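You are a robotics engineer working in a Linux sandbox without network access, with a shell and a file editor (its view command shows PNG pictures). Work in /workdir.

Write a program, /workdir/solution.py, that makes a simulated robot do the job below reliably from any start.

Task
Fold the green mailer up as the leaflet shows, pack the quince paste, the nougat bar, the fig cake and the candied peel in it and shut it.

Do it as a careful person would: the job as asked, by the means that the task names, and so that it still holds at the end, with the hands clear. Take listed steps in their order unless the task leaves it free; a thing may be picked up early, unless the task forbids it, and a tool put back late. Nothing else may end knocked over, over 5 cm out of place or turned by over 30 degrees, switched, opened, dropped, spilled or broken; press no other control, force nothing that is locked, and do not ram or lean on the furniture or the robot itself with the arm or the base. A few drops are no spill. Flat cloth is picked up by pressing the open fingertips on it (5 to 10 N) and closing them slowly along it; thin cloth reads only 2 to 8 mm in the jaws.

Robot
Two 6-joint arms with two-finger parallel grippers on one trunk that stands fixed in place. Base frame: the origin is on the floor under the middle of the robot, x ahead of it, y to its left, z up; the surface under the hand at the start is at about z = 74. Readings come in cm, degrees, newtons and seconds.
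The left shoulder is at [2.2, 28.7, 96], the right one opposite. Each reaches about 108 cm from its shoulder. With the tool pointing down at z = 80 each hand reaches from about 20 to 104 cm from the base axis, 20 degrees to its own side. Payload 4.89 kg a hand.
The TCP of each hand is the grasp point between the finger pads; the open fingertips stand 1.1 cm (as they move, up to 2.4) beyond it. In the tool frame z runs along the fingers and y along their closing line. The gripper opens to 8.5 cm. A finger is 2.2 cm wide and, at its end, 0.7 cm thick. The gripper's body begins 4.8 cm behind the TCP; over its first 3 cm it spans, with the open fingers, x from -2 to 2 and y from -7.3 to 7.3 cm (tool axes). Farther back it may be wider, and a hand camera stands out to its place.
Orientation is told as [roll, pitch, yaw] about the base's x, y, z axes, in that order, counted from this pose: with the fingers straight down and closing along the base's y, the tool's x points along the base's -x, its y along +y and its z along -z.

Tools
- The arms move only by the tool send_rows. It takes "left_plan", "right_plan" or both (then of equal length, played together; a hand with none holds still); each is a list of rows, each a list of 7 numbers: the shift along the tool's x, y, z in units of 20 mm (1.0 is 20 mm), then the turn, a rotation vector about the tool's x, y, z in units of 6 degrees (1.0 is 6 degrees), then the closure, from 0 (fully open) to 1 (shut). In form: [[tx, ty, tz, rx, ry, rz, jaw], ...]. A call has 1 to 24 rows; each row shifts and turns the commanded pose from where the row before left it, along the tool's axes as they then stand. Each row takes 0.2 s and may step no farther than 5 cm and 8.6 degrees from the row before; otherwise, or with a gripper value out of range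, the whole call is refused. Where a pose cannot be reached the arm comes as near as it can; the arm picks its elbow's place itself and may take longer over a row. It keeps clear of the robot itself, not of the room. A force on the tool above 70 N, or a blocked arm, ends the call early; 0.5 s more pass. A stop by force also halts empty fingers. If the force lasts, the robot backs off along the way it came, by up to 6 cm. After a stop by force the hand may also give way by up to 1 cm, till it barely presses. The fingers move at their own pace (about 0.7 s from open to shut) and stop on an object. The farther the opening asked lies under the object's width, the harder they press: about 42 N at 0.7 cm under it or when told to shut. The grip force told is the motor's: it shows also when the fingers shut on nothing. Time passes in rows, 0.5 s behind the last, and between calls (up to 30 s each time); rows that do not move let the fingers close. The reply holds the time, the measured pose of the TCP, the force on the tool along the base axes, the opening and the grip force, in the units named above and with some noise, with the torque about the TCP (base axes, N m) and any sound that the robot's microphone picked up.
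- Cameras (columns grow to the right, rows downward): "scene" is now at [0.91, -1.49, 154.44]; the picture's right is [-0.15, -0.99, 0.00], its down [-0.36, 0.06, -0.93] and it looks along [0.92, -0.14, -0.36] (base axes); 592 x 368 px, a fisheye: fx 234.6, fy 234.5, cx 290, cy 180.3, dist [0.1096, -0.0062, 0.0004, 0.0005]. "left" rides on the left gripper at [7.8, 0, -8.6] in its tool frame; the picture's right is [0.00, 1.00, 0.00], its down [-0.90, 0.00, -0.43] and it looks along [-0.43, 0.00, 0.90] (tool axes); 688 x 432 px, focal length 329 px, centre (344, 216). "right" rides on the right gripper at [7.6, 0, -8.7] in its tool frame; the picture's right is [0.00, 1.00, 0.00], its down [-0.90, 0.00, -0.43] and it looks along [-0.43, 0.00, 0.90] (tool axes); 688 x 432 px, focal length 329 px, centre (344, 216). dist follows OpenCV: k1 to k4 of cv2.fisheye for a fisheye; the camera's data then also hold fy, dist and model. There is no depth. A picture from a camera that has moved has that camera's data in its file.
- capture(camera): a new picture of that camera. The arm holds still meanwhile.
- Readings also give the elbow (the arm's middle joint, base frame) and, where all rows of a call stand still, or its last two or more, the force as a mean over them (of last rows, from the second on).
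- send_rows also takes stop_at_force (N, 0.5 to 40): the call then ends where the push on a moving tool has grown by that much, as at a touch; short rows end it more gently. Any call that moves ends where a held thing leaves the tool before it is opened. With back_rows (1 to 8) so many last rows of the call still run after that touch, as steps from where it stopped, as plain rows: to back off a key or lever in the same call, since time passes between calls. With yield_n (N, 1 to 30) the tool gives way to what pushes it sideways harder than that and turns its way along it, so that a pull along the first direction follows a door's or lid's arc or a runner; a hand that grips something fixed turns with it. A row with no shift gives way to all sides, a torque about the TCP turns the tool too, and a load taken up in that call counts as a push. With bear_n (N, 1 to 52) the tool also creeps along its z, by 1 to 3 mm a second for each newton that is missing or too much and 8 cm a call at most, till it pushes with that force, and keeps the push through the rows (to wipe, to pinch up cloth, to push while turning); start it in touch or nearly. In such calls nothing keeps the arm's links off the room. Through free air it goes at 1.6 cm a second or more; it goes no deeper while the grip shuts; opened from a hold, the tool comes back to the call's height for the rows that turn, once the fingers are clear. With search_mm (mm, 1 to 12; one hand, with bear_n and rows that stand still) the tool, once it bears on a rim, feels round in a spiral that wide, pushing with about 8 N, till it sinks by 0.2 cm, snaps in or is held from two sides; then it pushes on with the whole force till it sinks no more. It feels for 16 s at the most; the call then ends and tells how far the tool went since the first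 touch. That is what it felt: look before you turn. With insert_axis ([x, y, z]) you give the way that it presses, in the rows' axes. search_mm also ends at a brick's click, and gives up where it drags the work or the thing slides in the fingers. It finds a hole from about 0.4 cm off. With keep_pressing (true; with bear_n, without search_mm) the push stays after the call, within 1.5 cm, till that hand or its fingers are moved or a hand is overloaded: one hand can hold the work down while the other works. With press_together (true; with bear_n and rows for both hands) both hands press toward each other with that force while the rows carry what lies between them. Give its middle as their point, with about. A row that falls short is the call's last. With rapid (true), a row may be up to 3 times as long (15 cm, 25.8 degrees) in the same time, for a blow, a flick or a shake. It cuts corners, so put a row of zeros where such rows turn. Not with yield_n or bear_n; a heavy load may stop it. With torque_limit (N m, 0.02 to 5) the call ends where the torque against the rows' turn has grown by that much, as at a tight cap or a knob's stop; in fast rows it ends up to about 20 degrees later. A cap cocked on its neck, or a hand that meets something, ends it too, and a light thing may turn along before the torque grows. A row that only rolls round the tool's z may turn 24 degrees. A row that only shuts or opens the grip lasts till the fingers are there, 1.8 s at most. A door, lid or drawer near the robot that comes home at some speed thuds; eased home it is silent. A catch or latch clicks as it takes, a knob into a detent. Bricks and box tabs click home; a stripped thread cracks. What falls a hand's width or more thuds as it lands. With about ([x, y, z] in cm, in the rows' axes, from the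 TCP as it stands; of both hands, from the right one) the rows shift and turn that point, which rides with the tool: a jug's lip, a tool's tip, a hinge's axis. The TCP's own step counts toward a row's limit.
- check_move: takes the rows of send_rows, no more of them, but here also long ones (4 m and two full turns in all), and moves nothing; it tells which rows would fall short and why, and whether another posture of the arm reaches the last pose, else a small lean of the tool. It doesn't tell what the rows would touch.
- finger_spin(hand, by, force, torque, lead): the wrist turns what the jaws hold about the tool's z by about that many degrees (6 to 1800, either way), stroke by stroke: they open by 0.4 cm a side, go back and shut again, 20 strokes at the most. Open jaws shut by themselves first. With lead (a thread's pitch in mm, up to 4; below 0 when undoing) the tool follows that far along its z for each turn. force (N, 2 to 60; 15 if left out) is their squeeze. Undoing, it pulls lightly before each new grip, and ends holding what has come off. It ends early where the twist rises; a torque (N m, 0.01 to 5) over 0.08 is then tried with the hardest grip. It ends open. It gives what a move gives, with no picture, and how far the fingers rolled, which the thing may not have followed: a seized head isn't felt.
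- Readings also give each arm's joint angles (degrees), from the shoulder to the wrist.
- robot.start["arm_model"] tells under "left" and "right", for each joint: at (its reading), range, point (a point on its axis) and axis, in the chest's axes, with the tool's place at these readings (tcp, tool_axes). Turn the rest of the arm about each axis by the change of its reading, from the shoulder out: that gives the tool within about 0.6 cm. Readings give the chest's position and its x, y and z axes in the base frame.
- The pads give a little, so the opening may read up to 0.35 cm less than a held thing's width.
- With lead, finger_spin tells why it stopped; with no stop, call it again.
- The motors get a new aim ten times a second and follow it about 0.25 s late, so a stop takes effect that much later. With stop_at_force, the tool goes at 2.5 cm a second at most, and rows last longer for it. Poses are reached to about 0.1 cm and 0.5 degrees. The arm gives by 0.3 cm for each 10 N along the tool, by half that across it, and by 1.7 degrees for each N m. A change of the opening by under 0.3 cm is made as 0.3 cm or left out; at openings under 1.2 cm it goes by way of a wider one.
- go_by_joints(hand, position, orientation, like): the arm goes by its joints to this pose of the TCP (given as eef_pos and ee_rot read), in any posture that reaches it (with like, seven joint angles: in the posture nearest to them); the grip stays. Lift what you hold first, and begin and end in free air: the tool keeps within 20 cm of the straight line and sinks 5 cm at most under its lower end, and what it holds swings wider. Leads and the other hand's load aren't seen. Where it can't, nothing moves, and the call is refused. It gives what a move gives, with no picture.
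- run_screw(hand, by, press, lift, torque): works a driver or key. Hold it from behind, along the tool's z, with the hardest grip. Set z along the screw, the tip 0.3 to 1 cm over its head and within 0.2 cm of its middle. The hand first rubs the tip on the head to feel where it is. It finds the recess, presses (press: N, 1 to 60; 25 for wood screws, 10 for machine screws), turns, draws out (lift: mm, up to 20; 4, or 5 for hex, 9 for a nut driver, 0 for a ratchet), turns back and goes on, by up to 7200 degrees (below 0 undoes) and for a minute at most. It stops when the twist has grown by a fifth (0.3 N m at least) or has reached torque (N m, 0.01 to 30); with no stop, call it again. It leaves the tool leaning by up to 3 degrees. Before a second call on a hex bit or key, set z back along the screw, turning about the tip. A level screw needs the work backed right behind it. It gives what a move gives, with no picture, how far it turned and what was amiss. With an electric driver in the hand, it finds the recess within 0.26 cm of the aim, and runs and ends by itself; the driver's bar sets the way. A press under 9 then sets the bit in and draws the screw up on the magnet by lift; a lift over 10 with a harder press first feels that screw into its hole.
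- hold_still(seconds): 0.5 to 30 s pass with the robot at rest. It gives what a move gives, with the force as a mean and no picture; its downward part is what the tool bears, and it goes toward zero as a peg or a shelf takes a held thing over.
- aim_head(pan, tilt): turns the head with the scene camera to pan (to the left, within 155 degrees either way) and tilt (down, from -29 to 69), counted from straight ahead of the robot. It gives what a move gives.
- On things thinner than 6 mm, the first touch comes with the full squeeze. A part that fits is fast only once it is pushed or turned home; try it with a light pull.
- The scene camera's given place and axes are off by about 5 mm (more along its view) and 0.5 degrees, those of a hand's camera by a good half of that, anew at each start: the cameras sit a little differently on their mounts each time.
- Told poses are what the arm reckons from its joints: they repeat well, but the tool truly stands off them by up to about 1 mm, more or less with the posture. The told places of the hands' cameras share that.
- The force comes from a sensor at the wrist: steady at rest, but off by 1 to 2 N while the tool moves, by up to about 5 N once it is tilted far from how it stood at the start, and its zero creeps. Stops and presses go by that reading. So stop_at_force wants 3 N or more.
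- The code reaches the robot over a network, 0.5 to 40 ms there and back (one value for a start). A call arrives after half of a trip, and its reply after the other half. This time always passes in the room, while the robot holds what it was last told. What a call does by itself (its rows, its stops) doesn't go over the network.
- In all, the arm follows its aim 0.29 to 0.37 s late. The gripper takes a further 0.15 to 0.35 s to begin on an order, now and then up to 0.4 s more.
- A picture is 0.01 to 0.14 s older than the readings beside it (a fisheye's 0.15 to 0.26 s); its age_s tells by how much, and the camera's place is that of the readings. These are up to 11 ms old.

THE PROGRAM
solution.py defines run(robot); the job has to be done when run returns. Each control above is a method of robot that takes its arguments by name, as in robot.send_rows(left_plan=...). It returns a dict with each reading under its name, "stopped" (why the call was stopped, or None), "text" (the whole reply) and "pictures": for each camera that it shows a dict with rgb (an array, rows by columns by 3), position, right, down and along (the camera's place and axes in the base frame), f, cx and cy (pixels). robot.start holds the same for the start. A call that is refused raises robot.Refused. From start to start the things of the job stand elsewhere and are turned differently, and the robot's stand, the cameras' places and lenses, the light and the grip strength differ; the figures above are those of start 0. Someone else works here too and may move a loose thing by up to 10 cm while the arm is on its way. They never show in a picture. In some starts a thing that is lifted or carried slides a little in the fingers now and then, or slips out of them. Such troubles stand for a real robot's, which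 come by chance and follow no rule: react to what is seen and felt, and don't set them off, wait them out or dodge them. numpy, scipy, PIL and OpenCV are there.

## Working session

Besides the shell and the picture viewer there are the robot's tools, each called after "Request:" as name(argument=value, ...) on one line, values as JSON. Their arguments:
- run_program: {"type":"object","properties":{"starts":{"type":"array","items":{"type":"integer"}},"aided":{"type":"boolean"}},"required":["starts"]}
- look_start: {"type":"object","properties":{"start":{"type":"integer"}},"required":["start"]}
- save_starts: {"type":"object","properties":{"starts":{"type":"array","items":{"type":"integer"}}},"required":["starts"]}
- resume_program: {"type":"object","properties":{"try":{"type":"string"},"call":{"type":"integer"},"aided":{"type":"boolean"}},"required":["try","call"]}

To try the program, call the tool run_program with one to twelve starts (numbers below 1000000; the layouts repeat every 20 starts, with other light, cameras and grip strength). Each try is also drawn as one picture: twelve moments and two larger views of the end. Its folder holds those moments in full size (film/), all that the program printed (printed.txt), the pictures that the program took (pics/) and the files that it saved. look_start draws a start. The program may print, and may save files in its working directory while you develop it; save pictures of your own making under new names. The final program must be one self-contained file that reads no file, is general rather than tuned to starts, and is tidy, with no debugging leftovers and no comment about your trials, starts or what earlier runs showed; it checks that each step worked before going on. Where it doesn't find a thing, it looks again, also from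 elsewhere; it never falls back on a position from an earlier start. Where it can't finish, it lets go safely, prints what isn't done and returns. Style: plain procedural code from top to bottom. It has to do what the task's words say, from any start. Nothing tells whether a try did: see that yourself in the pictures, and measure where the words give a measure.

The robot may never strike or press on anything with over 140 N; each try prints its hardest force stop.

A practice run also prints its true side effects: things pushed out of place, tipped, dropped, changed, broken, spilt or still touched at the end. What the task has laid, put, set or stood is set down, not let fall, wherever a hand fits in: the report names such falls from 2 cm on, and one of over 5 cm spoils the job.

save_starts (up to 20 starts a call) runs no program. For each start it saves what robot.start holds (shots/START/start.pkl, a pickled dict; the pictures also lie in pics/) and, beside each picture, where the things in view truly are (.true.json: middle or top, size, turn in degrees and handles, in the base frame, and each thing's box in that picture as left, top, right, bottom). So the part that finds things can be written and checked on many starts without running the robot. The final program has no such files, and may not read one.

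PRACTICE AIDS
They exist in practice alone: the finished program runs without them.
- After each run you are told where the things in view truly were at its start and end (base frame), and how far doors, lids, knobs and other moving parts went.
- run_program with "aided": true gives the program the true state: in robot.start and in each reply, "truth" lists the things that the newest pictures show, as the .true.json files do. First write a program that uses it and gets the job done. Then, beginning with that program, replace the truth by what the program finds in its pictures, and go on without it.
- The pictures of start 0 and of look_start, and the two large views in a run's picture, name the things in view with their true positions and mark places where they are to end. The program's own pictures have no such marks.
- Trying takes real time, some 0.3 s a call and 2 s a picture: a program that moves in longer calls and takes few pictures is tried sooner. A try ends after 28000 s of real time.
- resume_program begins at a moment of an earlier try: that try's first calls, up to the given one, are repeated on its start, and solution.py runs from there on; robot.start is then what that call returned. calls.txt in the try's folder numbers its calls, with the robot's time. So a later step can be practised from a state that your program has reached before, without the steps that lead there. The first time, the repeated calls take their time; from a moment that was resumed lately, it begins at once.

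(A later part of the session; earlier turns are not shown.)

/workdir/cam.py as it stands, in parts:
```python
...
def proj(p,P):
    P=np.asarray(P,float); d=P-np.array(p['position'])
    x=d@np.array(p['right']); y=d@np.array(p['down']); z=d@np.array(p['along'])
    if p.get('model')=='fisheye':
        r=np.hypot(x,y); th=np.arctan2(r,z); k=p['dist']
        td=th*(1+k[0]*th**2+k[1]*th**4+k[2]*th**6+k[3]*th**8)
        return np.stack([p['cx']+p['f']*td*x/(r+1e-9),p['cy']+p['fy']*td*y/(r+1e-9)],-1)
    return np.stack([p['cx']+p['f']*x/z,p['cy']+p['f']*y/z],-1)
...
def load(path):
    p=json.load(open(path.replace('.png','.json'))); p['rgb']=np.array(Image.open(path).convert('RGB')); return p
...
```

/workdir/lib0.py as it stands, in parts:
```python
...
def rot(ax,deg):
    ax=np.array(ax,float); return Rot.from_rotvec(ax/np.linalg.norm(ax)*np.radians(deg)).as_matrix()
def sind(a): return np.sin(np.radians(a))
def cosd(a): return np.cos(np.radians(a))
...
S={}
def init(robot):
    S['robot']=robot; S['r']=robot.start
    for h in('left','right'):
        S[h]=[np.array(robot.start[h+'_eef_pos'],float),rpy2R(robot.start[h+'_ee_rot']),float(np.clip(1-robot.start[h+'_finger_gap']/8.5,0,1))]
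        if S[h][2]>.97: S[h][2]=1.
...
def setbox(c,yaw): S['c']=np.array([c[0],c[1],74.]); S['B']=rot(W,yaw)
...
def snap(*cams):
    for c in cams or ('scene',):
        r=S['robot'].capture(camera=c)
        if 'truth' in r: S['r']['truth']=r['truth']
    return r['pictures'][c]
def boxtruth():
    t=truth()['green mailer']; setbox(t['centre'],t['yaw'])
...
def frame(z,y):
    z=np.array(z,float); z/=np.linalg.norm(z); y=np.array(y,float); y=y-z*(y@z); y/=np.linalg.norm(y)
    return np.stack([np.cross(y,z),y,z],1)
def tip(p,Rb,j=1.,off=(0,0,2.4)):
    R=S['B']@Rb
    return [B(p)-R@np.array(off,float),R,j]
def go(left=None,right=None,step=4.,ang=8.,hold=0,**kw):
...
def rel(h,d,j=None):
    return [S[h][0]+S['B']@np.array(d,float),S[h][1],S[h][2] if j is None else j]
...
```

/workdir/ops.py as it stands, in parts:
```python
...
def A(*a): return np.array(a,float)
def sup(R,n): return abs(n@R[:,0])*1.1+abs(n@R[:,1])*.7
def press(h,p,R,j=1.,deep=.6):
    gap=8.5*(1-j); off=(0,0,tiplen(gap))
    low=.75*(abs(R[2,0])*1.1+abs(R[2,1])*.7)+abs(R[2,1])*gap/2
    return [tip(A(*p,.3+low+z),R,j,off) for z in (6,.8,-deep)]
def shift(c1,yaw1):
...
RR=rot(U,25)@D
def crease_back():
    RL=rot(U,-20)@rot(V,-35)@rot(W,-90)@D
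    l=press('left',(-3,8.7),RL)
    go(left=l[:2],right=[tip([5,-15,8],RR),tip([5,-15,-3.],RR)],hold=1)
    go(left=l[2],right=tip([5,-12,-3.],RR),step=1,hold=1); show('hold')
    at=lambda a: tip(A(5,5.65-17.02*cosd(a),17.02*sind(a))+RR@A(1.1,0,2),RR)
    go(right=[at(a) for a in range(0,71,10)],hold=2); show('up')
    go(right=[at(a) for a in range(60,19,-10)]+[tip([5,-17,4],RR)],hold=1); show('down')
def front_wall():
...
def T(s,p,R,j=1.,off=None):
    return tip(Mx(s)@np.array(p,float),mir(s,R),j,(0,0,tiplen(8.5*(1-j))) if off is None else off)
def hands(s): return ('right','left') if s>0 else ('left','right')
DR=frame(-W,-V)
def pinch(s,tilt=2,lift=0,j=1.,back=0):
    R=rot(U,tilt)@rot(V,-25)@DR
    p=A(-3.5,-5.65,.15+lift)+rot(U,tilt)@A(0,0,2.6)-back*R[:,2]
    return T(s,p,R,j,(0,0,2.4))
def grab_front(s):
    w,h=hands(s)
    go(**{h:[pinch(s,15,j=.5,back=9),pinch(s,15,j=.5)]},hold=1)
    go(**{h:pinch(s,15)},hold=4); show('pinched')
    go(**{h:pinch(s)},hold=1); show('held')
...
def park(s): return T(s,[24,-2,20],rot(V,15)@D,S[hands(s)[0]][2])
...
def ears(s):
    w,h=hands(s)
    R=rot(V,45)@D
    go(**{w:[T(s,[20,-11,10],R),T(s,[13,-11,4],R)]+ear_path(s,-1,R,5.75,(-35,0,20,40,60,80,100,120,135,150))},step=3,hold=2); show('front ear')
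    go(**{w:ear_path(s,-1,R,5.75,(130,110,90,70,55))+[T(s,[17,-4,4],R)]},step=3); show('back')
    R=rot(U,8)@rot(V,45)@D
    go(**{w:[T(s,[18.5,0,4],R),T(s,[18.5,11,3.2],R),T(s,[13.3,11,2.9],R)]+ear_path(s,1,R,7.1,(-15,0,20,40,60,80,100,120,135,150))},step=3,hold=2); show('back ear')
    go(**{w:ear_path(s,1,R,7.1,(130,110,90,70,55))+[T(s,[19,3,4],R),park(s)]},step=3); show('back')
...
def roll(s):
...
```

View /workdir/pics/a.png

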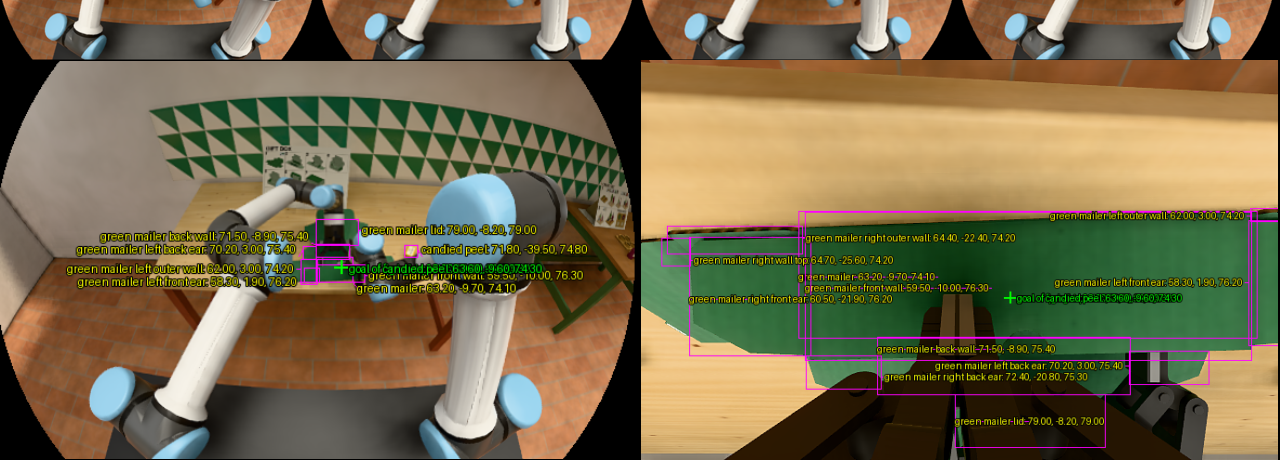

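```bash
cd /workdir; cat > dry.py <<'E'
import pickle,numpy as np,copy
from scipy.spatial.transform import Rotation as Rot
from scipy.spatial import cKDTree
R0=np.diag([-1.,1,-1])
ST=pickle.load(open('/workdir/shots/2/start.pkl','rb'))
IDX=[0,1,3,4,5,6]
class Arm:
    def __init__(s,h):
        m=ST['arm_model'][h]; s.h=h
        s.q0=np.array(m['at'])[IDX]; s.rng=np.array(m['range'])[IDX]
        s.pt=np.array(m['point'])[IDX]+[0,0,96]; s.ax=np.array(m['axis'])[IDX]; s.ax/=np.linalg.norm(s.ax,axis=1)[:,None]
        s.tcp=np.array(m['tcp'])+[0,0,96]; s.R=Rot.from_matrix(np.array(m['tool_axes']).T).as_matrix(); s.q=s.q0.copy()
    def fk(s,q):
        R=np.eye(3); t=np.zeros(3); P=[]; Ax=[]
        for i in range(6):
            P.append(R@s.pt[i]+t); Ax.append(R@s.ax[i])
            r=Rot.from_rotvec(Ax[-1]*np.radians(q[i]-s.q0[i])).as_matrix()
            R=r@R; t=r@(t-P[-1])+P[-1]
        return R@s.tcp+t,R@s.R,np.array(P),np.array(Ax)
    def ik(s,p,R):
        q=s.q.copy()
        for _ in range(40):
            p0,Ra,P,Ax=s.fk(q)
            e=np.r_[p-p0,30*Rot.from_matrix(R@Ra.T).as_rotvec()]
            if np.linalg.norm(e)<.02: break
            J=np.r_[np.cross(Ax,p0-P).T,30*Ax.T]
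            d=np.degrees(J.T@np.linalg.solve(J@J.T+.5*np.eye(6),e))
            q=np.clip(q+d*min(1,15/np.abs(d).max()),s.rng[:,0],s.rng[:,1])
        s.q=q; s.err=np.linalg.norm(e)
    def caps(s):
        p,R,P,Ax=s.fk(s.q); z=R[:,2]; w=p-24.2*z
        el=P[2]+Ax[2]*((P[1]-P[2])@Ax[2])
        u=(P[4]-P[3]); u/=np.linalg.norm(u); v=w-P[4]; v/=np.linalg.norm(v)
        return {'upper':(P[1],el,6),'elbow':(el,P[2],6.2),'fore':(P[2],P[3],4.5),'w1':(P[3]-u*1.5,P[4],4.2),'w2':(P[4]-v*1.5,w,4.2),'w3':(w-z*1.5,p-15*z,4.)}
def boxpts(c,h,d=.5):
    g=[np.linspace(-a,a,max(2,int(2*a/d)+1)) for a in h]
    P=np.stack(np.meshgrid(*g,indexing='ij'),-1).reshape(-1,3)
    return P[(np.abs(np.abs(P)-h)<1e-6).any(1)]+c
HC={}
def handpts(gap):
    k=round(gap*4)/4
    if k in HC: return HC[k]
    s=k/2; t=np.sqrt(5.75**2-(s-.57)**2)-3.32; P=[]; N=[]
    for d in np.arange(0,9.1,.4):
        o=np.interp(d,[0,.8,3.75,5.1,8.8],[s+.7,s+1.25,s+1.4,s+3.15,max(6.2,min(7.3,s+4.5))]); i=s if d<3.75 else np.interp(d,[3.75,7],[s,0])
        xw=np.interp(d,[0,3.75,4.2,7,7.5],[1.1,1.1,1.5,1.95,1.95])
        for sg in(-1,1):
            for y in np.linspace(i,o,max(2,int((o-i)/.6)+1)):
                for x in(-xw,0,xw): P.append([x,sg*y,t-d]); N.append('finger')
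    for nm,c,h in(('body',[0,0,-8.2],[2,5.5,1.6]),('body',[0,0,-11.5],[3.75,4.2,3.7]),('cam',[7.9,0,-9.8],[2.2,2.2,1.7]),('cam',[5,0,-12],[2.5,1.5,1])):
        b=boxpts(np.array(c),np.array(h),.7); P+=list(b); N+=[nm]*len(b)
    HC[k]=np.array(P),np.array(N); return HC[k]
class Refused(Exception): pass
class Fake:
    Refused=Refused
    def __init__(s,verbose=True):
        s.arm={h:Arm(h) for h in('left','right')}; s.pose={h:list(s.arm[h].fk(s.arm[h].q)[:2]) for h in s.arm}
        s.gap={h:8.5 for h in s.arm}; s.t=0; s.reset(); s.start=s.reply(); s.obst=None
    def reset(s): s.w={}
    def note(s,k,v,info=''):
        if k not in s.w or v<s.w[k][0]: s.w[k]=(v,info)
    def report(s):
        o=' '.join(f'{k}={v:.1f}{"("+i+")" if i else ""}' for k,(v,i) in sorted(s.w.items())); s.reset(); return o
    def reply(s):
        r=dict(stopped=None,text='',clock=s.t,pictures={})
        for h in s.arm:
            p,R=s.pose[h]; r[h+'_eef_pos']=list(p); r[h+'_ee_rot']=list(Rot.from_matrix(R@R0).as_euler('xyz',degrees=True))
            r[h+'_finger_gap']=s.gap[h]; r[h+'_contact_force']=[0,0,0]; r[h+'_finger_force']=0; r[h+'_torque']=[0,0,0]
        return r
    def cloud(s,h):
        p,R=s.pose[h]; P,N=handpts(s.gap[h]); P=P@R.T+p; rad=np.zeros(len(P)); P=[P]; N=[N]; rad=[rad]
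        for n,(a,b,r) in s.arm[h].caps().items():
            k=int(np.linalg.norm(b-a)/1.5)+2; P.append(np.linspace(a,b,k)); N.append([n]*k); rad.append([r]*k)
        return np.concatenate(P),np.concatenate(N),np.concatenate(rad)
    def check(s):
        C={h:s.cloud(h) for h in s.arm}
        (P,N,r),(Q,M,t)=C['left'],C['right']
        for rr in np.unique(t):
            k=np.where(t==rr)[0]; d,i=cKDTree(Q[k]).query(P); d=d-r-rr; j=d.argmin(); s.note('gap',d[j],N[j]+'-'+M[k[i[j]]])
        for h,(P,N,r) in C.items():
            a=s.arm[h]; z=np.where((N!='finger')&(P[:,0]+r>getattr(s,'edge',0)),P[:,2]-r-74,99); j=z.argmin(); s.note('tab',z[j],h[0]+N[j])
            m=np.minimum(a.q-a.rng[:,0],a.rng[:,1]-a.q); s.note('lim',m.min(),h[0]+str(m.argmin()))
            s.note('sing',min(abs(a.q[4]),180-abs(a.q[4])),h[0])
            if a.err>.1: s.note('ERR',-a.err,h[0])
            if s.obst is not None:
                for nm,O in s.obst().items():
                    d,i=cKDTree(O).query(P); d=d-r; j=d.argmin(); s.note(nm+h[0],d[j],N[j])
    def send_rows(s,left_plan=None,right_plan=None,**kw):
        plans={h:p for h,p in(('left',left_plan),('right',right_plan)) if p}
        for i in range(len(next(iter(plans.values())))):
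            for h,pl in plans.items():
                r=np.array(pl[i]); p,R=s.pose[h]
                assert np.linalg.norm(r[:3])*2<=5.001 and (np.linalg.norm(r[3:6])*6<=8.61 or np.abs(r[3:5]).max()<1e-6)
                s.pose[h]=[p+R@r[:3]*2,R@Rot.from_rotvec(np.radians(r[3:6]*6)).as_matrix()]; s.gap[h]=8.5*(1-r[6]); s.arm[h].ik(*s.pose[h])
            s.t+=.2; s.check()
        s.t+=.5
        return s.reply()
    def hold_still(s,seconds): s.t+=seconds; return s.reply()
    def capture(s,camera): return dict(pictures={camera:None})
E
cat > d1.py <<'E'
exec(open('lib0.py').read()); exec(open('ops.py').read())
import dry,sys
F=dry.Fake()
def show(t=''): print(t,F.report())
def log(*a): pass
init(F); setbox((70.7,-9.6),-99)
shift((61.9,-9.7),-87); crease_back(); front_wall()
E
time python d1.py
```

```text
caged gap=21.3(finger-finger) lim=50.6(l2) sing=89.9(r) tab=8.9(lbody)
moved gap=21.3(finger-finger) lim=43.8(r2) sing=90.0(l) tab=8.9(lbody)
hold gap=20.0(finger-finger) lim=24.1(r2) sing=50.8(l) tab=2.2(lcam)
up gap=12.4(finger-finger) lim=28.9(r2) sing=50.8(l) tab=2.2(lcam)
down gap=13.4(finger-finger) lim=21.7(r2) sing=50.8(l) tab=2.2(lcam)
over gap=17.1(finger-body) lim=16.2(l2) sing=50.8(l) tab=2.2(rcam)
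hold gap=14.1(finger-finger) lim=25.7(l2) sing=72.7(l) tab=2.2(rcam)
over gap=1.5(finger-finger) lim=30.4(r2) sing=72.7(l) tab=2.2(rcam)
back gap=2.1(cam-body) lim=28.9(r2) sing=72.7(l) tab=4.3(lbody)
real	0m1.409s
user	0m1.401s
sys	0m0.096s
```

```bash
cd /workdir; python - <<'E'
import pickle,numpy as np
from scipy.spatial.transform import Rotation as Rot
np.set_printoptions(precision=2,suppress=True,linewidth=200)
R0=np.diag([-1.,1,-1])
for s in range(20):
    st=pickle.load(open(f'shots/{s}/start.pkl','rb')); o=f'{s} '
    for h in('left','right'):
        R=Rot.from_euler('xyz',st[h+'_ee_rot'],degrees=True).as_matrix()@R0; p=st['pictures'][h]
        o+=f"{R.T@(np.array(p['position'])-st[h+'_eef_pos'])} {R.T@np.array(p['along'])} f{p['f']:.0f} {p['rgb'].shape[:2]} | "
    p=st['pictures']['scene']; print(o,p['f'],p['rgb'].shape[:2])
E
cat runs/023_start3/calls.txt | tail -3 | cut -c1-600; python - <<'E'
from PIL import Image
ims=[Image.open('/workdir/runs/023_start3/film/'+f) for f in('10_25s.png','11_28s.png')]
print(ims[0].size)
E
```

```text
0 [ 7.73 -0.09 -8.6 ] [-0.43 -0.    0.9 ] f329 (432, 688) | [ 7.68 -0.03 -8.73] [-0.43  0.    0.9 ] f329 (432, 688) |  234.6 (368, 592)
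1 [ 7.76 -0.02 -8.7 ] [-0.43  0.    0.9 ] f329 (432, 688) | [ 7.67  0.03 -8.72] [-0.43 -0.    0.9 ] f329 (432, 688) |  234.6 (368, 592)
2 [ 7.72  0.04 -8.68] [-0.43  0.    0.9 ] f329 (432, 688) | [ 7.61  0.06 -8.74] [-0.43 -0.    0.9 ] f329 (432, 688) |  234.6 (368, 592)
3 [ 7.55  0.11 -8.69] [-0.43 -0.    0.9 ] f329 (432, 688) | [ 7.6  -0.04 -8.7 ] [-0.43 -0.    0.9 ] f329 (432, 688) |  234.6 (368, 592)
4 [ 7.73  0.09 -8.71] [-0.43 -0.    0.9 ] f329 (432, 688) | [ 7.6   0.02 -8.71] [-0.43 -0.    0.9 ] f329 (432, 688) |  234.6 (368, 592)
5 [ 7.6   0.1  -8.71] [-0.43  0.    0.9 ] f329 (432, 688) | [ 7.6  -0.01 -8.72] [-0.43  0.    0.9 ] f329 (432, 688) |  234.6 (368, 592)
6 [ 7.54 -0.05 -8.71] [-0.43 -0.    0.9 ] f329 (432, 688) | [ 7.61 -0.03 -8.72] [-0.43 -0.    0.9 ] f329 (432, 688) |  234.6 (368, 592)
7 [ 7.62  0.12 -8.68] [-0.43 -0.    0.9 ] f329 (432, 688) | [ 7.6   0.01 -8.7 ] [-0.43 -0.    0.9 ] f329 (432, 688) |  234.6 (368, 592)
8 [ 7.79  0.04 -8.67] [-0.43 -0.    0.9 ] f329 (432, 688) | [ 7.6   0.05 -8.71] [-0.43 -0.    0.9 ] f329 (432, 688) |  234.6 (368, 592)
9 [ 7.75 -0.05 -8.69] [-0.43  0.    0.9 ] f329 (432, 688) | [ 7.64  0.02 -8.77] [-0.43  0.    0.9 ] f329 (432, 688) |  234.6 (368, 592)
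10 [ 7.64 -0.14 -8.7 ] [-0.43  0.    0.9 ] f329 (432, 688) | [ 7.68  0.   -8.71] [-0.43  0.    0.9 ] f329 (432, 688) |  234.6 (368, 592)
11 [ 7.54  0.02 -8.65] [-0.43 -0.    0.9 ] f329 (432, 688) | [ 7.63 -0.04 -8.7 ] [-0.43 -0.    0.9 ] f329 (432, 688) |  234.6 (368, 592)
12 [ 7.49 -0.11 -8.69] [-0.43 -0.    0.9 ] f329 (432, 688) | [ 7.66 -0.03 -8.76] [-0.43 -0.    0.9 ] f329 (432, 688) |  234.6 (368, 592)
13 [ 7.55 -0.08 -8.68] [-0.43 -0.    0.9 ] f329 (432, 688) | [ 7.64 -0.05 -8.73] [-0.43 -0.    0.9 ] f329 (432, 688) |  234.6 (368, 592)
14 [ 7.61 -0.11 -8.68] [-0.43 -0.    0.9 ] f329 (432, 688) | [ 7.66  0.04 -8.74] [-0.43 -0.    0.9 ] f329 (432, 688) |  234.6 (368, 592)
15 [ 7.68  0.13 -8.68] [-0.43 -0.    0.9 ] f329 (432, 688) | [ 7.6   0.03 -8.72] [-0.43 -0.    0.9 ] f329 (432, 688) |  234.6 (368, 592)
16 [ 7.51  0.01 -8.7 ] [-0.43  0.    0.9 ] f329 (432, 688) | [ 7.65 -0.01 -8.72] [-0.43  0.    0.9 ] f329 (432, 688) |  234.6 (368, 592)
17 [ 7.71  0.01 -8.69] [-0.43 -0.    0.9 ] f329 (432, 688) | [ 7.64  0.04 -8.72] [-0.43 -0.    0.9 ] f329 (432, 688) |  234.6 (368, 592)
18 [ 7.75  0.   -8.68] [-0.43 -0.    0.9 ] f329 (432, 688) | [ 7.64  0.03 -8.73] [-0.43 -0.    0.9 ] f329 (432, 688) |  234.6 (368, 592)
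19 [ 7.62  0.13 -8.67] [-0.43 -0.    0.9 ] f329 (432, 688) | [ 7.61 -0.02 -8.72] [-0.43 -0.    0.9 ] f329 (432, 688) |  234.6 (368, 592)
11 22.4 s send_rows
12 24.6 s send_rows
13 27.8 s send_rows
(640, 400)
```

```bash
cd /workdir; cat > solution.py <<'E'
exec(open('/workdir/lib0.py').read()); exec(open('/workdir/ops.py').read())
def run(robot):
    init(robot); setbox((55,0),-90)
    for k,RR_ in enumerate((frame(-W,-V),frame(-W,-U),frame(-W,V))):
        go(left=tip([-20,0,34],rot(V,-75)@frame(-W,V),0),right=tip([17,0,24],RR_,1),hold=3)
        p=snap('left'); pickle.dump((p,S['r']['right_eef_pos'],S['r']['right_ee_rot'],S['r']['right_joint angles']),open(f'/workdir/hv{k}.pkl','wb'))
E
cat > d1.py <<'E'
exec(open('lib0.py').read()); exec(open('ops.py').read())
import dry,sys
F=dry.Fake()
def show(t=''): print(t,F.report())
def log(*a): pass
init(F); setbox((55,0),-90)
for k,RR_ in enumerate((frame(-W,-V),frame(-W,-U),frame(-W,V))):
    go(left=tip([-20,0,34],rot(V,-75)@frame(-W,V),0),right=tip([17,0,24],RR_,1),hold=3); show()
E
python d1.py
```

```text
 gap=32.8(finger-finger) lim=30.2(l5) sing=24.0(l) tab=16.0(lupper)
 gap=31.8(finger-finger) lim=30.2(l5) sing=24.9(l) tab=16.0(lupper)
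 gap=27.9(finger-cam) lim=30.2(l5) sing=24.9(l) tab=16.0(lupper)
```

Request:
run_program(starts=[3])

```text
start 3: the program ran to its end; ended at 11 s after 6 calls; force stops 0; side effects: none; picture: runs/024_start3/film.png
truly, at the start (base frame, cm): green mailer middle [70.7, -9.6, 74.1], turned -99.0 degrees; quince paste middle [75.2, 21.0, 74.9], turned 39.0 degrees; green mailer inside top [71.1, -9.7, 74.3], turned -99.0 degrees; nougat bar middle [63.7, 29.5, 74.8], turned -138.0 degrees; fig cake middle [59.0, -34.9, 74.9], turned -1.0 degrees; candied peel middle [71.8, -39.5, 74.8], turned 150.0 degrees; green mailer left front ear middle [64.1, 3.5, 74.1], turned to -0.0 degrees (shut 90.0, open 0.0); green mailer left inner wall middle [73.5, 9.3, 74.1], turned to 0.0 degrees (shut 90.0, open 0.0); green mailer left wall top middle [73.1, 6.2, 74.1], turned to 0.0 degrees (shut 90.0, open 0.0); green mailer right front ear middle [60.6, -20.2, 74.1], turned to -0.0 degrees (shut 90.0, open 0.0); green mailer left outer wall middle [72.6, 3.0, 74.1], turned to -0.0 degrees (shut 90.0, open 0.0); green mailer right inner wall middle [67.9, -28.6, 74.1], turned to 0.0 degrees (shut 90.0, open 0.0); green mailer right wall top middle [68.3, -25.4, 74.1], turned to 0.0 degrees (shut 90.0, open 0.0); green mailer right outer wall middle [68.8, -22.2, 74.1], turned to -0.0 degrees (shut 90.0, open 0.0); green mailer front wall middle [62.3, -8.3, 74.1], turned to 0.0 degrees (shut 90.0, open 0.0); green mailer left back ear middle [80.8, 1.0, 74.1], turned to 0.0 degrees (shut 90.0, open 0.0)
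truly, at the end (base frame, cm): green mailer middle [70.7, -9.6, 74.1], turned -99.0 degrees; quince paste middle [75.2, 21.0, 74.9], turned 39.0 degrees; green mailer inside top [71.1, -9.7, 74.3], turned -99.0 degrees; nougat bar middle [63.7, 29.5, 74.8], turned -138.0 degrees; fig cake middle [59.0, -34.9, 74.9], turned -1.0 degrees; candied peel middle [71.8, -39.5, 74.8], turned 150.0 degrees; green mailer right front ear middle [60.6, -20.2, 74.1], turned to -0.0 degrees (shut 90.0, open 0.0); green mailer front wall middle [62.3, -8.3, 74.1], turned to 0.0 degrees (shut 90.0, open 0.0); green mailer right outer wall middle [68.8, -22.2, 74.1], turned to -0.0 degrees (shut 90.0, open 0.0); green mailer right wall top middle [68.3, -25.4, 74.1], turned to 0.0 degrees (shut 90.0, open 0.0); green mailer right inner wall middle [67.9, -28.6, 74.1], turned to 0.0 degrees (shut 90.0, open 0.0); green mailer left front ear middle [64.1, 3.5, 74.1], turned to -0.0 degrees (shut 90.0, open 0.0); green mailer right back ear middle [77.2, -22.7, 74.1], turned to 0.0 degrees (shut 90.0, open 0.0); green mailer back wall middle [79.2, -10.9, 74.1], turned to -0.0 degrees (shut 90.0, open 0.0); green mailer left outer wall middle [72.6, 3.0, 74.1], turned to -0.0 degrees (shut 90.0, open 0.0); green mailer left back ear middle [80.8, 1.0, 74.1], turned to 0.0 degrees (shut 90.0, open 0.0)
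truly, parts that move: green mailer left front ear turns from 90 (shut) to 0 (open) degrees: -0 at the start, -0 to -0 on the way, -0 at the end; green mailer left inner wall turns from 90 (shut) to 0 (open) degrees: 0 at the start, 0 to 0 on the way, 0 at the end; green mailer left wall top turns from 90 (shut) to 0 (open) degrees: 0 at the start, 0 to 0 on the way, 0 at the end; green mailer right front ear turns from 90 (shut) to 0 (open) degrees: -0 at the start, -0 to -0 on the way, -0 at the end; green mailer left outer wall turns from 90 (shut) to 0 (open) degrees: -0 at the start, -0 to -0 on the way, -0 at the end; green mailer right inner wall turns from 90 (shut) to 0 (open) degrees: 0 at the start, 0 to 0 on the way, 0 at the end; green mailer right wall top turns from 90 (shut) to 0 (open) degrees: 0 at the start, 0 to 0 on the way, 0 at the end; green mailer right outer wall turns from 90 (shut) to 0 (open) degrees: -0 at the start, -0 to -0 on the way, -0 at the end
```

```bash
cd /workdir; cat > ov.py <<'E'
import pickle,numpy as np,cv2,cam,dry
from scipy.spatial.transform import Rotation as Rot
from PIL import Image
F=dry.Fake(); out=[]
for k in range(3):
    p,pos,rp,q=pickle.load(open(f'hv{k}.pkl','rb'))
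    F.pose['right']=[np.array(pos),Rot.from_euler('xyz',rp,degrees=True).as_matrix()@dry.R0]; F.gap['right']=0; F.arm['right'].q=np.array(q)[dry.IDX]
    P,N,r=F.cloud('right'); uv=cam.proj(p,P)*2
    im=cv2.resize(np.uint8(255*(p['rgb']/255)**.55),None,fx=2,fy=2,interpolation=cv2.INTER_CUBIC)
    m=np.zeros(im.shape[:2],np.uint8)
    d=(P-p['position'])@np.array(p['along'])
    for a,b,c in zip(uv,r,d):
        if c>5: cv2.circle(m,tuple(int(x) for x in a),int(2*p['f']*max(b,0)/c)+0,255,-1)
    m=cv2.morphologyEx(m,cv2.MORPH_CLOSE,np.ones((15,15),np.uint8))
    cv2.drawContours(im,cv2.findContours(m,cv2.RETR_EXTERNAL,cv2.CHAIN_APPROX_NONE)[0],-1,(255,0,0),1)
    out.append(im[:,400:1000])
Image.fromarray(np.concatenate(out,1)).save('pics/a.png')
E
python ov.py
```

```text
(no output)
```

View /workdir/pics/a.png

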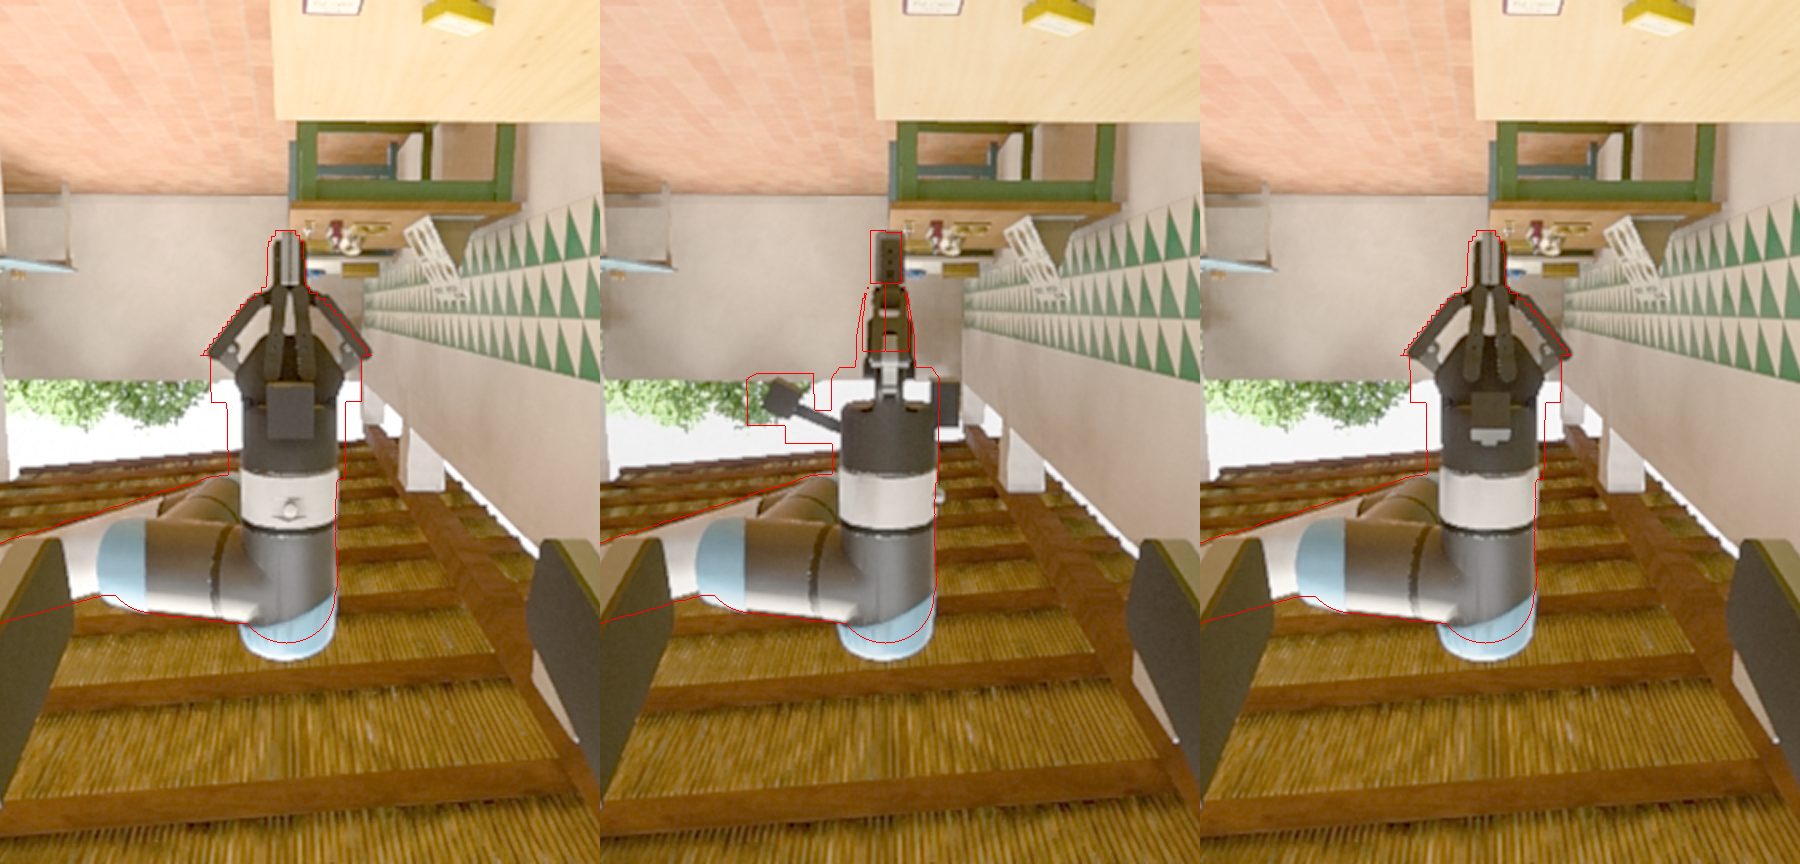

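```bash
cd /workdir; python - <<'E'
s=open('dry.py').read()
s=s.replace("('body',[0,0,-8.2],[2,5.5,1.6]),('body',[0,0,-11.5],[3.75,4.2,3.7]),('cam',[7.9,0,-9.8],[2.2,2.2,1.7]),('cam',[5,0,-12],[2.5,1.5,1])","('body',[0,0,-7.5],[2,4.5,1.6]),('body',[0,0,-12],[3.75,3.9,3.2]),('cam',[8.1,0,-9.7],[1.7,1.5,1.6]),('cam',[5.5,0,-11.3],[1.8,.7,1]),('block',[-4.7,0,-10],[1.1,1.9,1.9])")
s=s.replace("(P[3]-u*1.5,P[4],4.2)","(P[3]-u*2.5,P[4],4.2)").replace("(P[4]-v*1.5,w,4.2)","(P[4]-v*2.5,w,4.2)").replace("(w-z*1.5,p-15*z,4.)","(w-z*3,p-15*z,4.)")
open('dry.py','w').write(s)
E
cat >> ops.py <<'E'
def wait(t): S['r']=S['robot'].hold_still(seconds=t)
def crease_back():
    RL=rot(U,-20)@rot(V,-35)@rot(W,-90)@D
    l=press('left',(-3,8.7),RL)
    go(left=l[:2],right=[tip([5,-15,8],RR),tip([5,-15,-3.],RR)],hold=1)
    go(left=l[2],right=tip([5,-12,-3.],RR),step=1,hold=1); show('hold')
    at=lambda a: tip(A(5,5.65-17.02*cosd(a),17.02*sind(a))+RR@A(1.1,0,2),RR)
    go(right=[at(a) for a in range(0,71,10)],hold=2); wait(4); show('up')
    go(right=[at(a) for a in range(60,19,-10)]+[tip([5,-17,4],RR)],hold=1); show('down')
def front_wall():
    RL=rot(U,-30)@D; R=rot(U,25)@rot(V,12)@D
    l=press('left',(-4,1.5),RL,0,.9)
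    go(left=[rel('left',[0,0,6]),tip([-4,3,12],RL,0),tip([-4,2.6,5.5],RL,0)],right=tip([5.5,-15,-3],R),hold=1); show('over')
    go(left=l[1:],step=1,hold=1); show('hold')
    def at(a):
        if a<=60: return tip(A(5.5,-5.65-5.72*cosd(a),5.72*sind(a))+R@A(1.1,0,2),R)
        n=A(0,-sind(a),-cosd(a)); d=A(0,-cosd(a),sind(a))
        return tip(A(5.5,-5.65,.15)+d*4.2+n*(.15+sup(R,n)),R)
    go(right=[tip([5.5,-12,-3],R)]+[at(a) for a in (0,15,30,45,60,75,90,105,120,135,145)]); go(right=at(152),step=.4,hold=2); show('over')
    wait(6); show('held')
    go(right=[at(a) for a in (140,120,100,80,60)]+[tip([5.5,-14,10],R)]); show('back')
def back_wall():
    RL=rot(V,-30)@rot(W,90)@D
    l=press('left',(-17.8,0),RL,0,.9)
    RB=rot(U,10)@DR
    go(left=[rel('left',[0,2,10]),tip([-17.8,0,12],RL,0)]+l[:2],right=[tip([8,-10,22],RB),tip([1,18,22],RB),tip([1,27.5,18],RB),tip([1,27.5,8.5],RB)],hold=1)
    go(left=l[2],step=.6,hold=1); show('hold')
    def at(a,r=18.5,R=RB):
        if a<=90: return tip(A(1,5.65+21.8*cosd(a),21.8*sind(a))+R@A(0,1,2.6),R)
        n=A(0,sind(a),-cosd(a)); d=A(0,cosd(a),sind(a))
        return tip(A(1,5.65,.15)+d*r+n*(.15+sup(R,n)),R)
    go(right=[at(a) for a in (30,40,50,60,70,80,90,100,110,120,130)]+[at(138,17,DR)],hold=1); show('over')
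    go(right=[at(144,12,DR),at(150,7,DR),at(154,5,DR)],step=1.5); go(right=at(160,4.8,DR),step=.3,hold=1); show('over')
    wait(6); show('held')
    go(right=[at(150,7,DR),at(140,12,DR),at(132,18,DR)]+[at(a) for a in (120,110,100,90,80)]+[tip([8,14,26],RB)]); show('back')
    go(left=rel('left',[-3,0,10]),right=tip([22,0,26],D)); show('away')
def side_up(s):
    w,h=hands(s)
    R=rot(V,45)@D
    go(**{h:pinch(s,28,7),w:T(s,[27,1,3],R)},step=2,hold=1); show('lifted')
    go(**{w:T(s,[19.7,1,1.1],R)},step=2)
    go(**{h:pinch(s)},step=1.5,hold=1); show('propped')
    def at(a,r=10):
        d=A(cosd(a),0,sind(a)); n=A(-sind(a),0,cosd(a))
        return T(s,A(9.83,1-min(1,a/60),.15)+d*r-n*(.15+sup(R,n)),R)
    go(**{w:[at(a) for a in (20,30,45,60,75,90)]},step=2,hold=1); show('side up')
    go(**{w:[at(a) for a in (70,50,32)]+[T(s,[23,0,5],R)]},step=3)
E
cat > d1.py <<'E'
exec(open('lib0.py').read()); exec(open('ops.py').read())
import dry,sys
F=dry.Fake()
def show(t=''): print(t,F.report())
def log(*a): pass
def snap(*a): pass
x=float(sys.argv[1]); F.edge=x-8.2
init(F); setbox((x+5,0),-99)
shift((x,0),-90); crease_back(); front_wall(); back_wall(); grab_front(1); ears(1); side_up(1); roll(1)
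E
python d1.py 65; python d1.py 45 | head -14
```

```text
caged gap=21.3(finger-finger) lim=56.0(r2) sing=89.9(r) tab=8.2(lbody)
moved gap=21.3(finger-finger) lim=54.1(r2) sing=90.0(l) tab=8.2(lbody)
hold gap=19.5(finger-block) lim=39.7(r2) sing=52.7(l) tab=2.6(lcam)
up gap=12.4(finger-finger) lim=44.0(r2) sing=52.7(l) tab=2.6(lcam)
down gap=13.4(finger-finger) lim=37.6(r2) sing=52.7(l) tab=2.6(lcam)
over gap=17.4(finger-block) lim=34.4(r2) sing=52.7(l) tab=5.6(lcam)
hold gap=14.9(cam-block) lim=34.4(r2) sing=81.1(l) tab=4.9(lbody)
over gap=4.3(finger-finger) lim=38.0(r2) sing=81.1(l) tab=4.9(lbody)
held 
back gap=4.7(cam-finger) lim=35.8(r2) sing=81.1(l) tab=4.9(lbody)
hold ERR=-20.0(r) gap=8.7(cam-block) lim=0.0(r2) sing=60.0(l) tab=4.9(lbody)
over gap=13.2(cam-block) lim=31.2(r2) sing=60.0(l) tab=4.9(lbody)
over gap=9.1(cam-block) lim=56.9(l2) sing=60.0(l) tab=4.9(lbody)
held 
back gap=9.3(cam-block) lim=56.6(r2) sing=60.0(l) tab=4.9(lbody)
away gap=27.6(cam-finger) lim=56.7(l2) sing=60.0(l) tab=5.7(lbody)
pinched gap=23.1(cam-finger) lim=42.2(l2) sing=61.2(l) tab=9.1(lbody)
held gap=22.5(cam-finger) lim=51.0(l2) sing=66.3(l) tab=9.2(lbody)
front ear gap=8.5(cam-finger) lim=37.7(r2) sing=45.0(r) tab=5.6(rbody)
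back gap=9.5(cam-finger) lim=48.8(r2) sing=45.0(r) tab=5.6(rbody)
back ear gap=10.2(cam-finger) lim=49.7(r2) sing=44.4(r) tab=5.3(rbody)
back gap=10.8(cam-finger) lim=55.4(l2) sing=44.5(r) tab=5.3(rbody)
lifted gap=22.7(cam-finger) lim=40.9(l2) sing=47.3(r) tab=5.7(rbody)
propped gap=21.5(cam-finger) lim=40.9(l2) sing=45.8(r) tab=3.8(rbody)
side up gap=11.0(cam-finger) lim=55.4(l2) sing=45.0(r) tab=5.5(rbody)
turned gap=12.7(cam-finger) lim=55.4(l2) sing=45.0(r) tab=6.9(rbody)
20 gap=10.0(cam-finger) lim=55.4(l2) sing=45.0(r) tab=7.0(rbody)
90 gap=8.0(cam-finger) lim=55.4(l2) sing=45.0(r) tab=7.0(rbody)
112 gap=7.2(cam-finger) lim=55.4(l2) sing=48.7(r) tab=7.4(rbody)
135 gap=6.2(cam-finger) lim=55.4(l2) sing=60.2(r) tab=8.5(rbody)
155 gap=5.8(cam-finger) lim=55.4(l2) sing=66.3(l) tab=9.4(lbody)
170 gap=5.6(cam-body) lim=55.4(l2) sing=66.3(l) tab=9.4(lbody)
shut gap=4.8(cam-body) lim=55.4(l2) sing=66.3(l) tab=9.4(lbody)
open gap=4.8(cam-body) lim=55.4(l2) sing=66.3(l) tab=9.4(lbody)
away gap=3.9(cam-finger) lim=55.4(l2) sing=66.3(l) tab=9.4(lbody)
caged gap=21.3(finger-finger) lim=28.6(r2) sing=89.9(r) tab=8.2(lbody)
moved gap=21.3(finger-finger) lim=26.3(r2) sing=90.0(l) tab=8.2(lbody)
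hold gap=19.5(finger-block) lim=22.6(r2) sing=52.1(l) tab=2.6(lcam)
up gap=12.4(finger-finger) lim=24.9(r2) sing=52.1(l) tab=2.6(lcam)
down gap=13.4(finger-finger) lim=21.9(r2) sing=52.1(l) tab=2.6(lcam)
over gap=17.4(finger-block) lim=15.9(r2) sing=52.1(l) tab=5.6(lcam)
hold gap=14.9(cam-block) lim=15.9(r2) sing=78.4(l) tab=4.9(lbody)
over gap=4.3(finger-finger) lim=17.9(r2) sing=78.4(l) tab=4.9(lbody)
held 
back gap=4.7(cam-finger) lim=17.0(r2) sing=78.4(l) tab=4.9(lbody)
hold gap=8.7(cam-block) lim=18.0(r2) sing=60.0(l) tab=4.9(lbody)
over gap=13.2(cam-block) lim=24.4(l2) sing=60.0(l) tab=4.9(lbody)
over gap=9.1(cam-block) lim=24.4(l2) sing=60.0(l) tab=4.9(lbody)
held 
```

```bash
cd /workdir; cat >> ops.py <<'E'
def back_wall(a0=33):
    RL=rot(V,-30)@rot(W,90)@D
    l=press('left',(-17.8,0),RL,0,.9)
    RS=rot(V,45)@D; RT=rot(V,10)@D
    v0=5.65+19.8*cosd(a0)
    go(left=[rel('left',[0,2,10]),tip([-17.8,0,12],RL,0)]+l[:2],right=[tip([16,-8,14],RS),tip([19,v0,12],RS),tip([15,v0,5],RS)],hold=1)
    go(left=l[2],right=tip([6,v0,5],RS),step=1.5,hold=1); show('hold')
    def at(a,r=19.6,R=RS,u=6):
        n=A(0,sind(a),-cosd(a)); d=A(0,cosd(a),sind(a))
        return tip(A(u,5.65,.15)+d*r+n*(.15+sup(R,n)+3.4*max(0,cosd(a))),R)
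    go(right=[at(a) for a in (a0,45,60,70,80,90,100,110,120,130)]+[at(139,17,RT,2)],hold=1); show('over')
    go(right=[at(145,12,RT,1),at(150,7,RT,1),at(154,5,RT,1)],step=1.5); go(right=at(160,4.8,RT,1),step=.3,hold=1); show('over')
    wait(6); show('held')
    go(right=[at(150,7,RT,1),at(143,12,RT,1),at(136,17,RT,2)]+[at(a) for a in (125,110,100,90,82)]+[tip([20,9,24],RS)]); show('back')
    go(left=rel('left',[-3,0,10]),right=park(1)); show('away')
E
python d1.py 65.5 | sed -n 9,16p; cat > solution.py <<'E'
exec(open('/workdir/lib0.py').read()); exec(open('/workdir/ops.py').read())
def loc(): snap(); boxtruth()
def run(robot):
    init(robot); boxtruth()
    shift((47.7+8.2,-8),-90); loc(); crease_back(); loc(); front_wall(); loc(); back_wall(); loc()
    grab_front(1); loc(); ears(1); loc(); side_up(1); loc(); roll(1); loc(); snap('left','right')
E
rm log.txt
```

```text
held 
back gap=4.7(cam-finger) lim=36.4(r2) sing=81.1(l) tab=4.9(lbody)
hold gap=13.7(cam-finger) lim=35.8(r2) sing=45.0(r) tab=4.9(lbody)
over gap=14.7(cam-finger) lim=46.3(r2) sing=45.1(r) tab=4.9(lbody)
over gap=10.3(cam-finger) lim=57.8(l2) sing=60.0(l) tab=4.9(lbody)
held 
back gap=10.4(cam-finger) lim=55.7(r2) sing=45.0(r) tab=4.9(lbody)
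away gap=36.2(cam-finger) lim=57.6(l2) sing=52.9(r) tab=7.4(lbody)
```

Request:
run_program(starts=[2], aided=true)

```text
start 2: the program ran to its end; ended at 129 s after 62 calls; force stops 0; side effects: gift box front is still touched; picture: runs/025_start2/film.png
truly, at the start (base frame, cm): green mailer middle [66.0, -10.1, 74.1], turned -91.0 degrees; quince paste middle [71.8, 21.7, 74.9], turned 14.0 degrees; green mailer inside top [66.4, -10.1, 74.3], turned -91.0 degrees; nougat bar middle [87.4, 9.5, 74.8], turned -157.0 degrees; fig cake middle [55.8, -45.0, 74.9], turned -163.0 degrees; candied peel middle [66.6, -39.1, 74.8], turned -16.0 degrees; green mailer left inner wall middle [66.3, 9.1, 74.1], turned to 0.0 degrees (shut 90.0, open 0.0); green mailer left wall top middle [66.3, 5.9, 74.1], turned to 0.0 degrees (shut 90.0, open 0.0); green mailer left outer wall middle [66.2, 2.7, 74.1], turned to -0.0 degrees (shut 90.0, open 0.0); green mailer left front ear middle [57.8, 2.0, 74.1], turned to -0.0 degrees (shut 90.0, open 0.0); green mailer left back ear middle [74.6, 1.8, 74.1], turned to 0.0 degrees (shut 90.0, open 0.0); green mailer front wall middle [57.5, -9.9, 74.1], turned to 0.0 degrees (shut 90.0, open 0.0); green mailer left lid wing middle [83.2, 0.5, 74.1], turned to 0.0 degrees (shut 90.0, open 0.0); green mailer back wall middle [74.6, -10.2, 74.1], turned to -0.0 degrees (shut 90.0, open 0.0); green mailer right inner wall middle [65.8, -29.2, 74.1], turned to 0.0 degrees (shut 90.0, open 0.0); green mailer right wall top middle [65.8, -26.0, 74.1], turned to 0.0 degrees (shut 90.0, open 0.0)
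truly, at the end (base frame, cm): green mailer middle [58.7, -8.5, 74.2], turned -75.0 degrees; quince paste middle [71.8, 21.7, 74.9], turned 14.0 degrees; green mailer inside top [59.0, -8.4, 74.3], turned -75.0 degrees; fig cake middle [55.8, -45.0, 74.9], turned -163.0 degrees; candied peel middle [66.6, -39.1, 74.8], turned -16.0 degrees; green mailer front wall middle [53.1, -10.0, 77.1], turned to 87.8 degrees (shut 90.0, open 0.0); green mailer right lid wing middle [67.8, -17.2, 85.5], turned to 0.0 degrees (shut 90.0, open 0.0); green mailer left front ear middle [49.9, 1.5, 77.0], turned to -1.2 degrees (shut 90.0, open 0.0); green mailer right inner wall middle [61.6, -19.2, 80.8], turned to 61.3 degrees (shut 90.0, open 0.0); green mailer right wall top middle [62.2, -21.6, 79.0], turned to 38.2 degrees (shut 90.0, open 0.0); green mailer left outer wall middle [55.3, 3.8, 74.2], turned to 0.1 degrees (shut 90.0, open 0.0); green mailer lid middle [65.0, -6.8, 85.4], turned to 7.4 degrees (shut 90.0, open 0.0); green mailer right back ear middle [64.7, -17.1, 77.2], turned to 81.6 degrees (shut 90.0, open 0.0); green mailer right front ear middle [58.0, -18.7, 77.0], turned to 84.7 degrees (shut 90.0, open 0.0); green mailer tuck flap middle [65.1, -6.7, 93.4], turned to 0.7 degrees (shut 90.0, open 0.0); green mailer right outer wall middle [61.7, -19.8, 76.4], turned to 50.4 degrees (shut 90.0, open 0.0)
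truly, parts that move: green mailer left inner wall turns from 90 (shut) to 0 (open) degrees: 0 at the start, 0 to 0.6 on the way, 0.4 at the end; green mailer left wall top turns from 90 (shut) to 0 (open) degrees: 0 at the start, -0.5 to 0.8 on the way, -0.4 at the end; green mailer left outer wall turns from 90 (shut) to 0 (open) degrees: -0 at the start, -0 to 2.4 on the way, 0.1 at the end; green mailer left front ear turns from 90 (shut) to 0 (open) degrees: -0 at the start, -1.4 to -0 on the way, -1.2 at the end; green mailer left back ear turns from 90 (shut) to 0 (open) degrees: 0 at the start, -54.3 to 0.2 on the way, -21.4 at the end; green mailer front wall turns from 90 (shut) to 0 (open) degrees: 0 at the start, 0 to 132.8 on the way, 87.8 at the end; green mailer left lid wing turns from 90 (shut) to 0 (open) degrees: 0 at the start, 0 to 0.1 on the way, 0 at the end; green mailer back wall turns from 90 (shut) to 0 (open) degrees: -0 at the start, -0 to 155.1 on the way, 81.9 at the end
```

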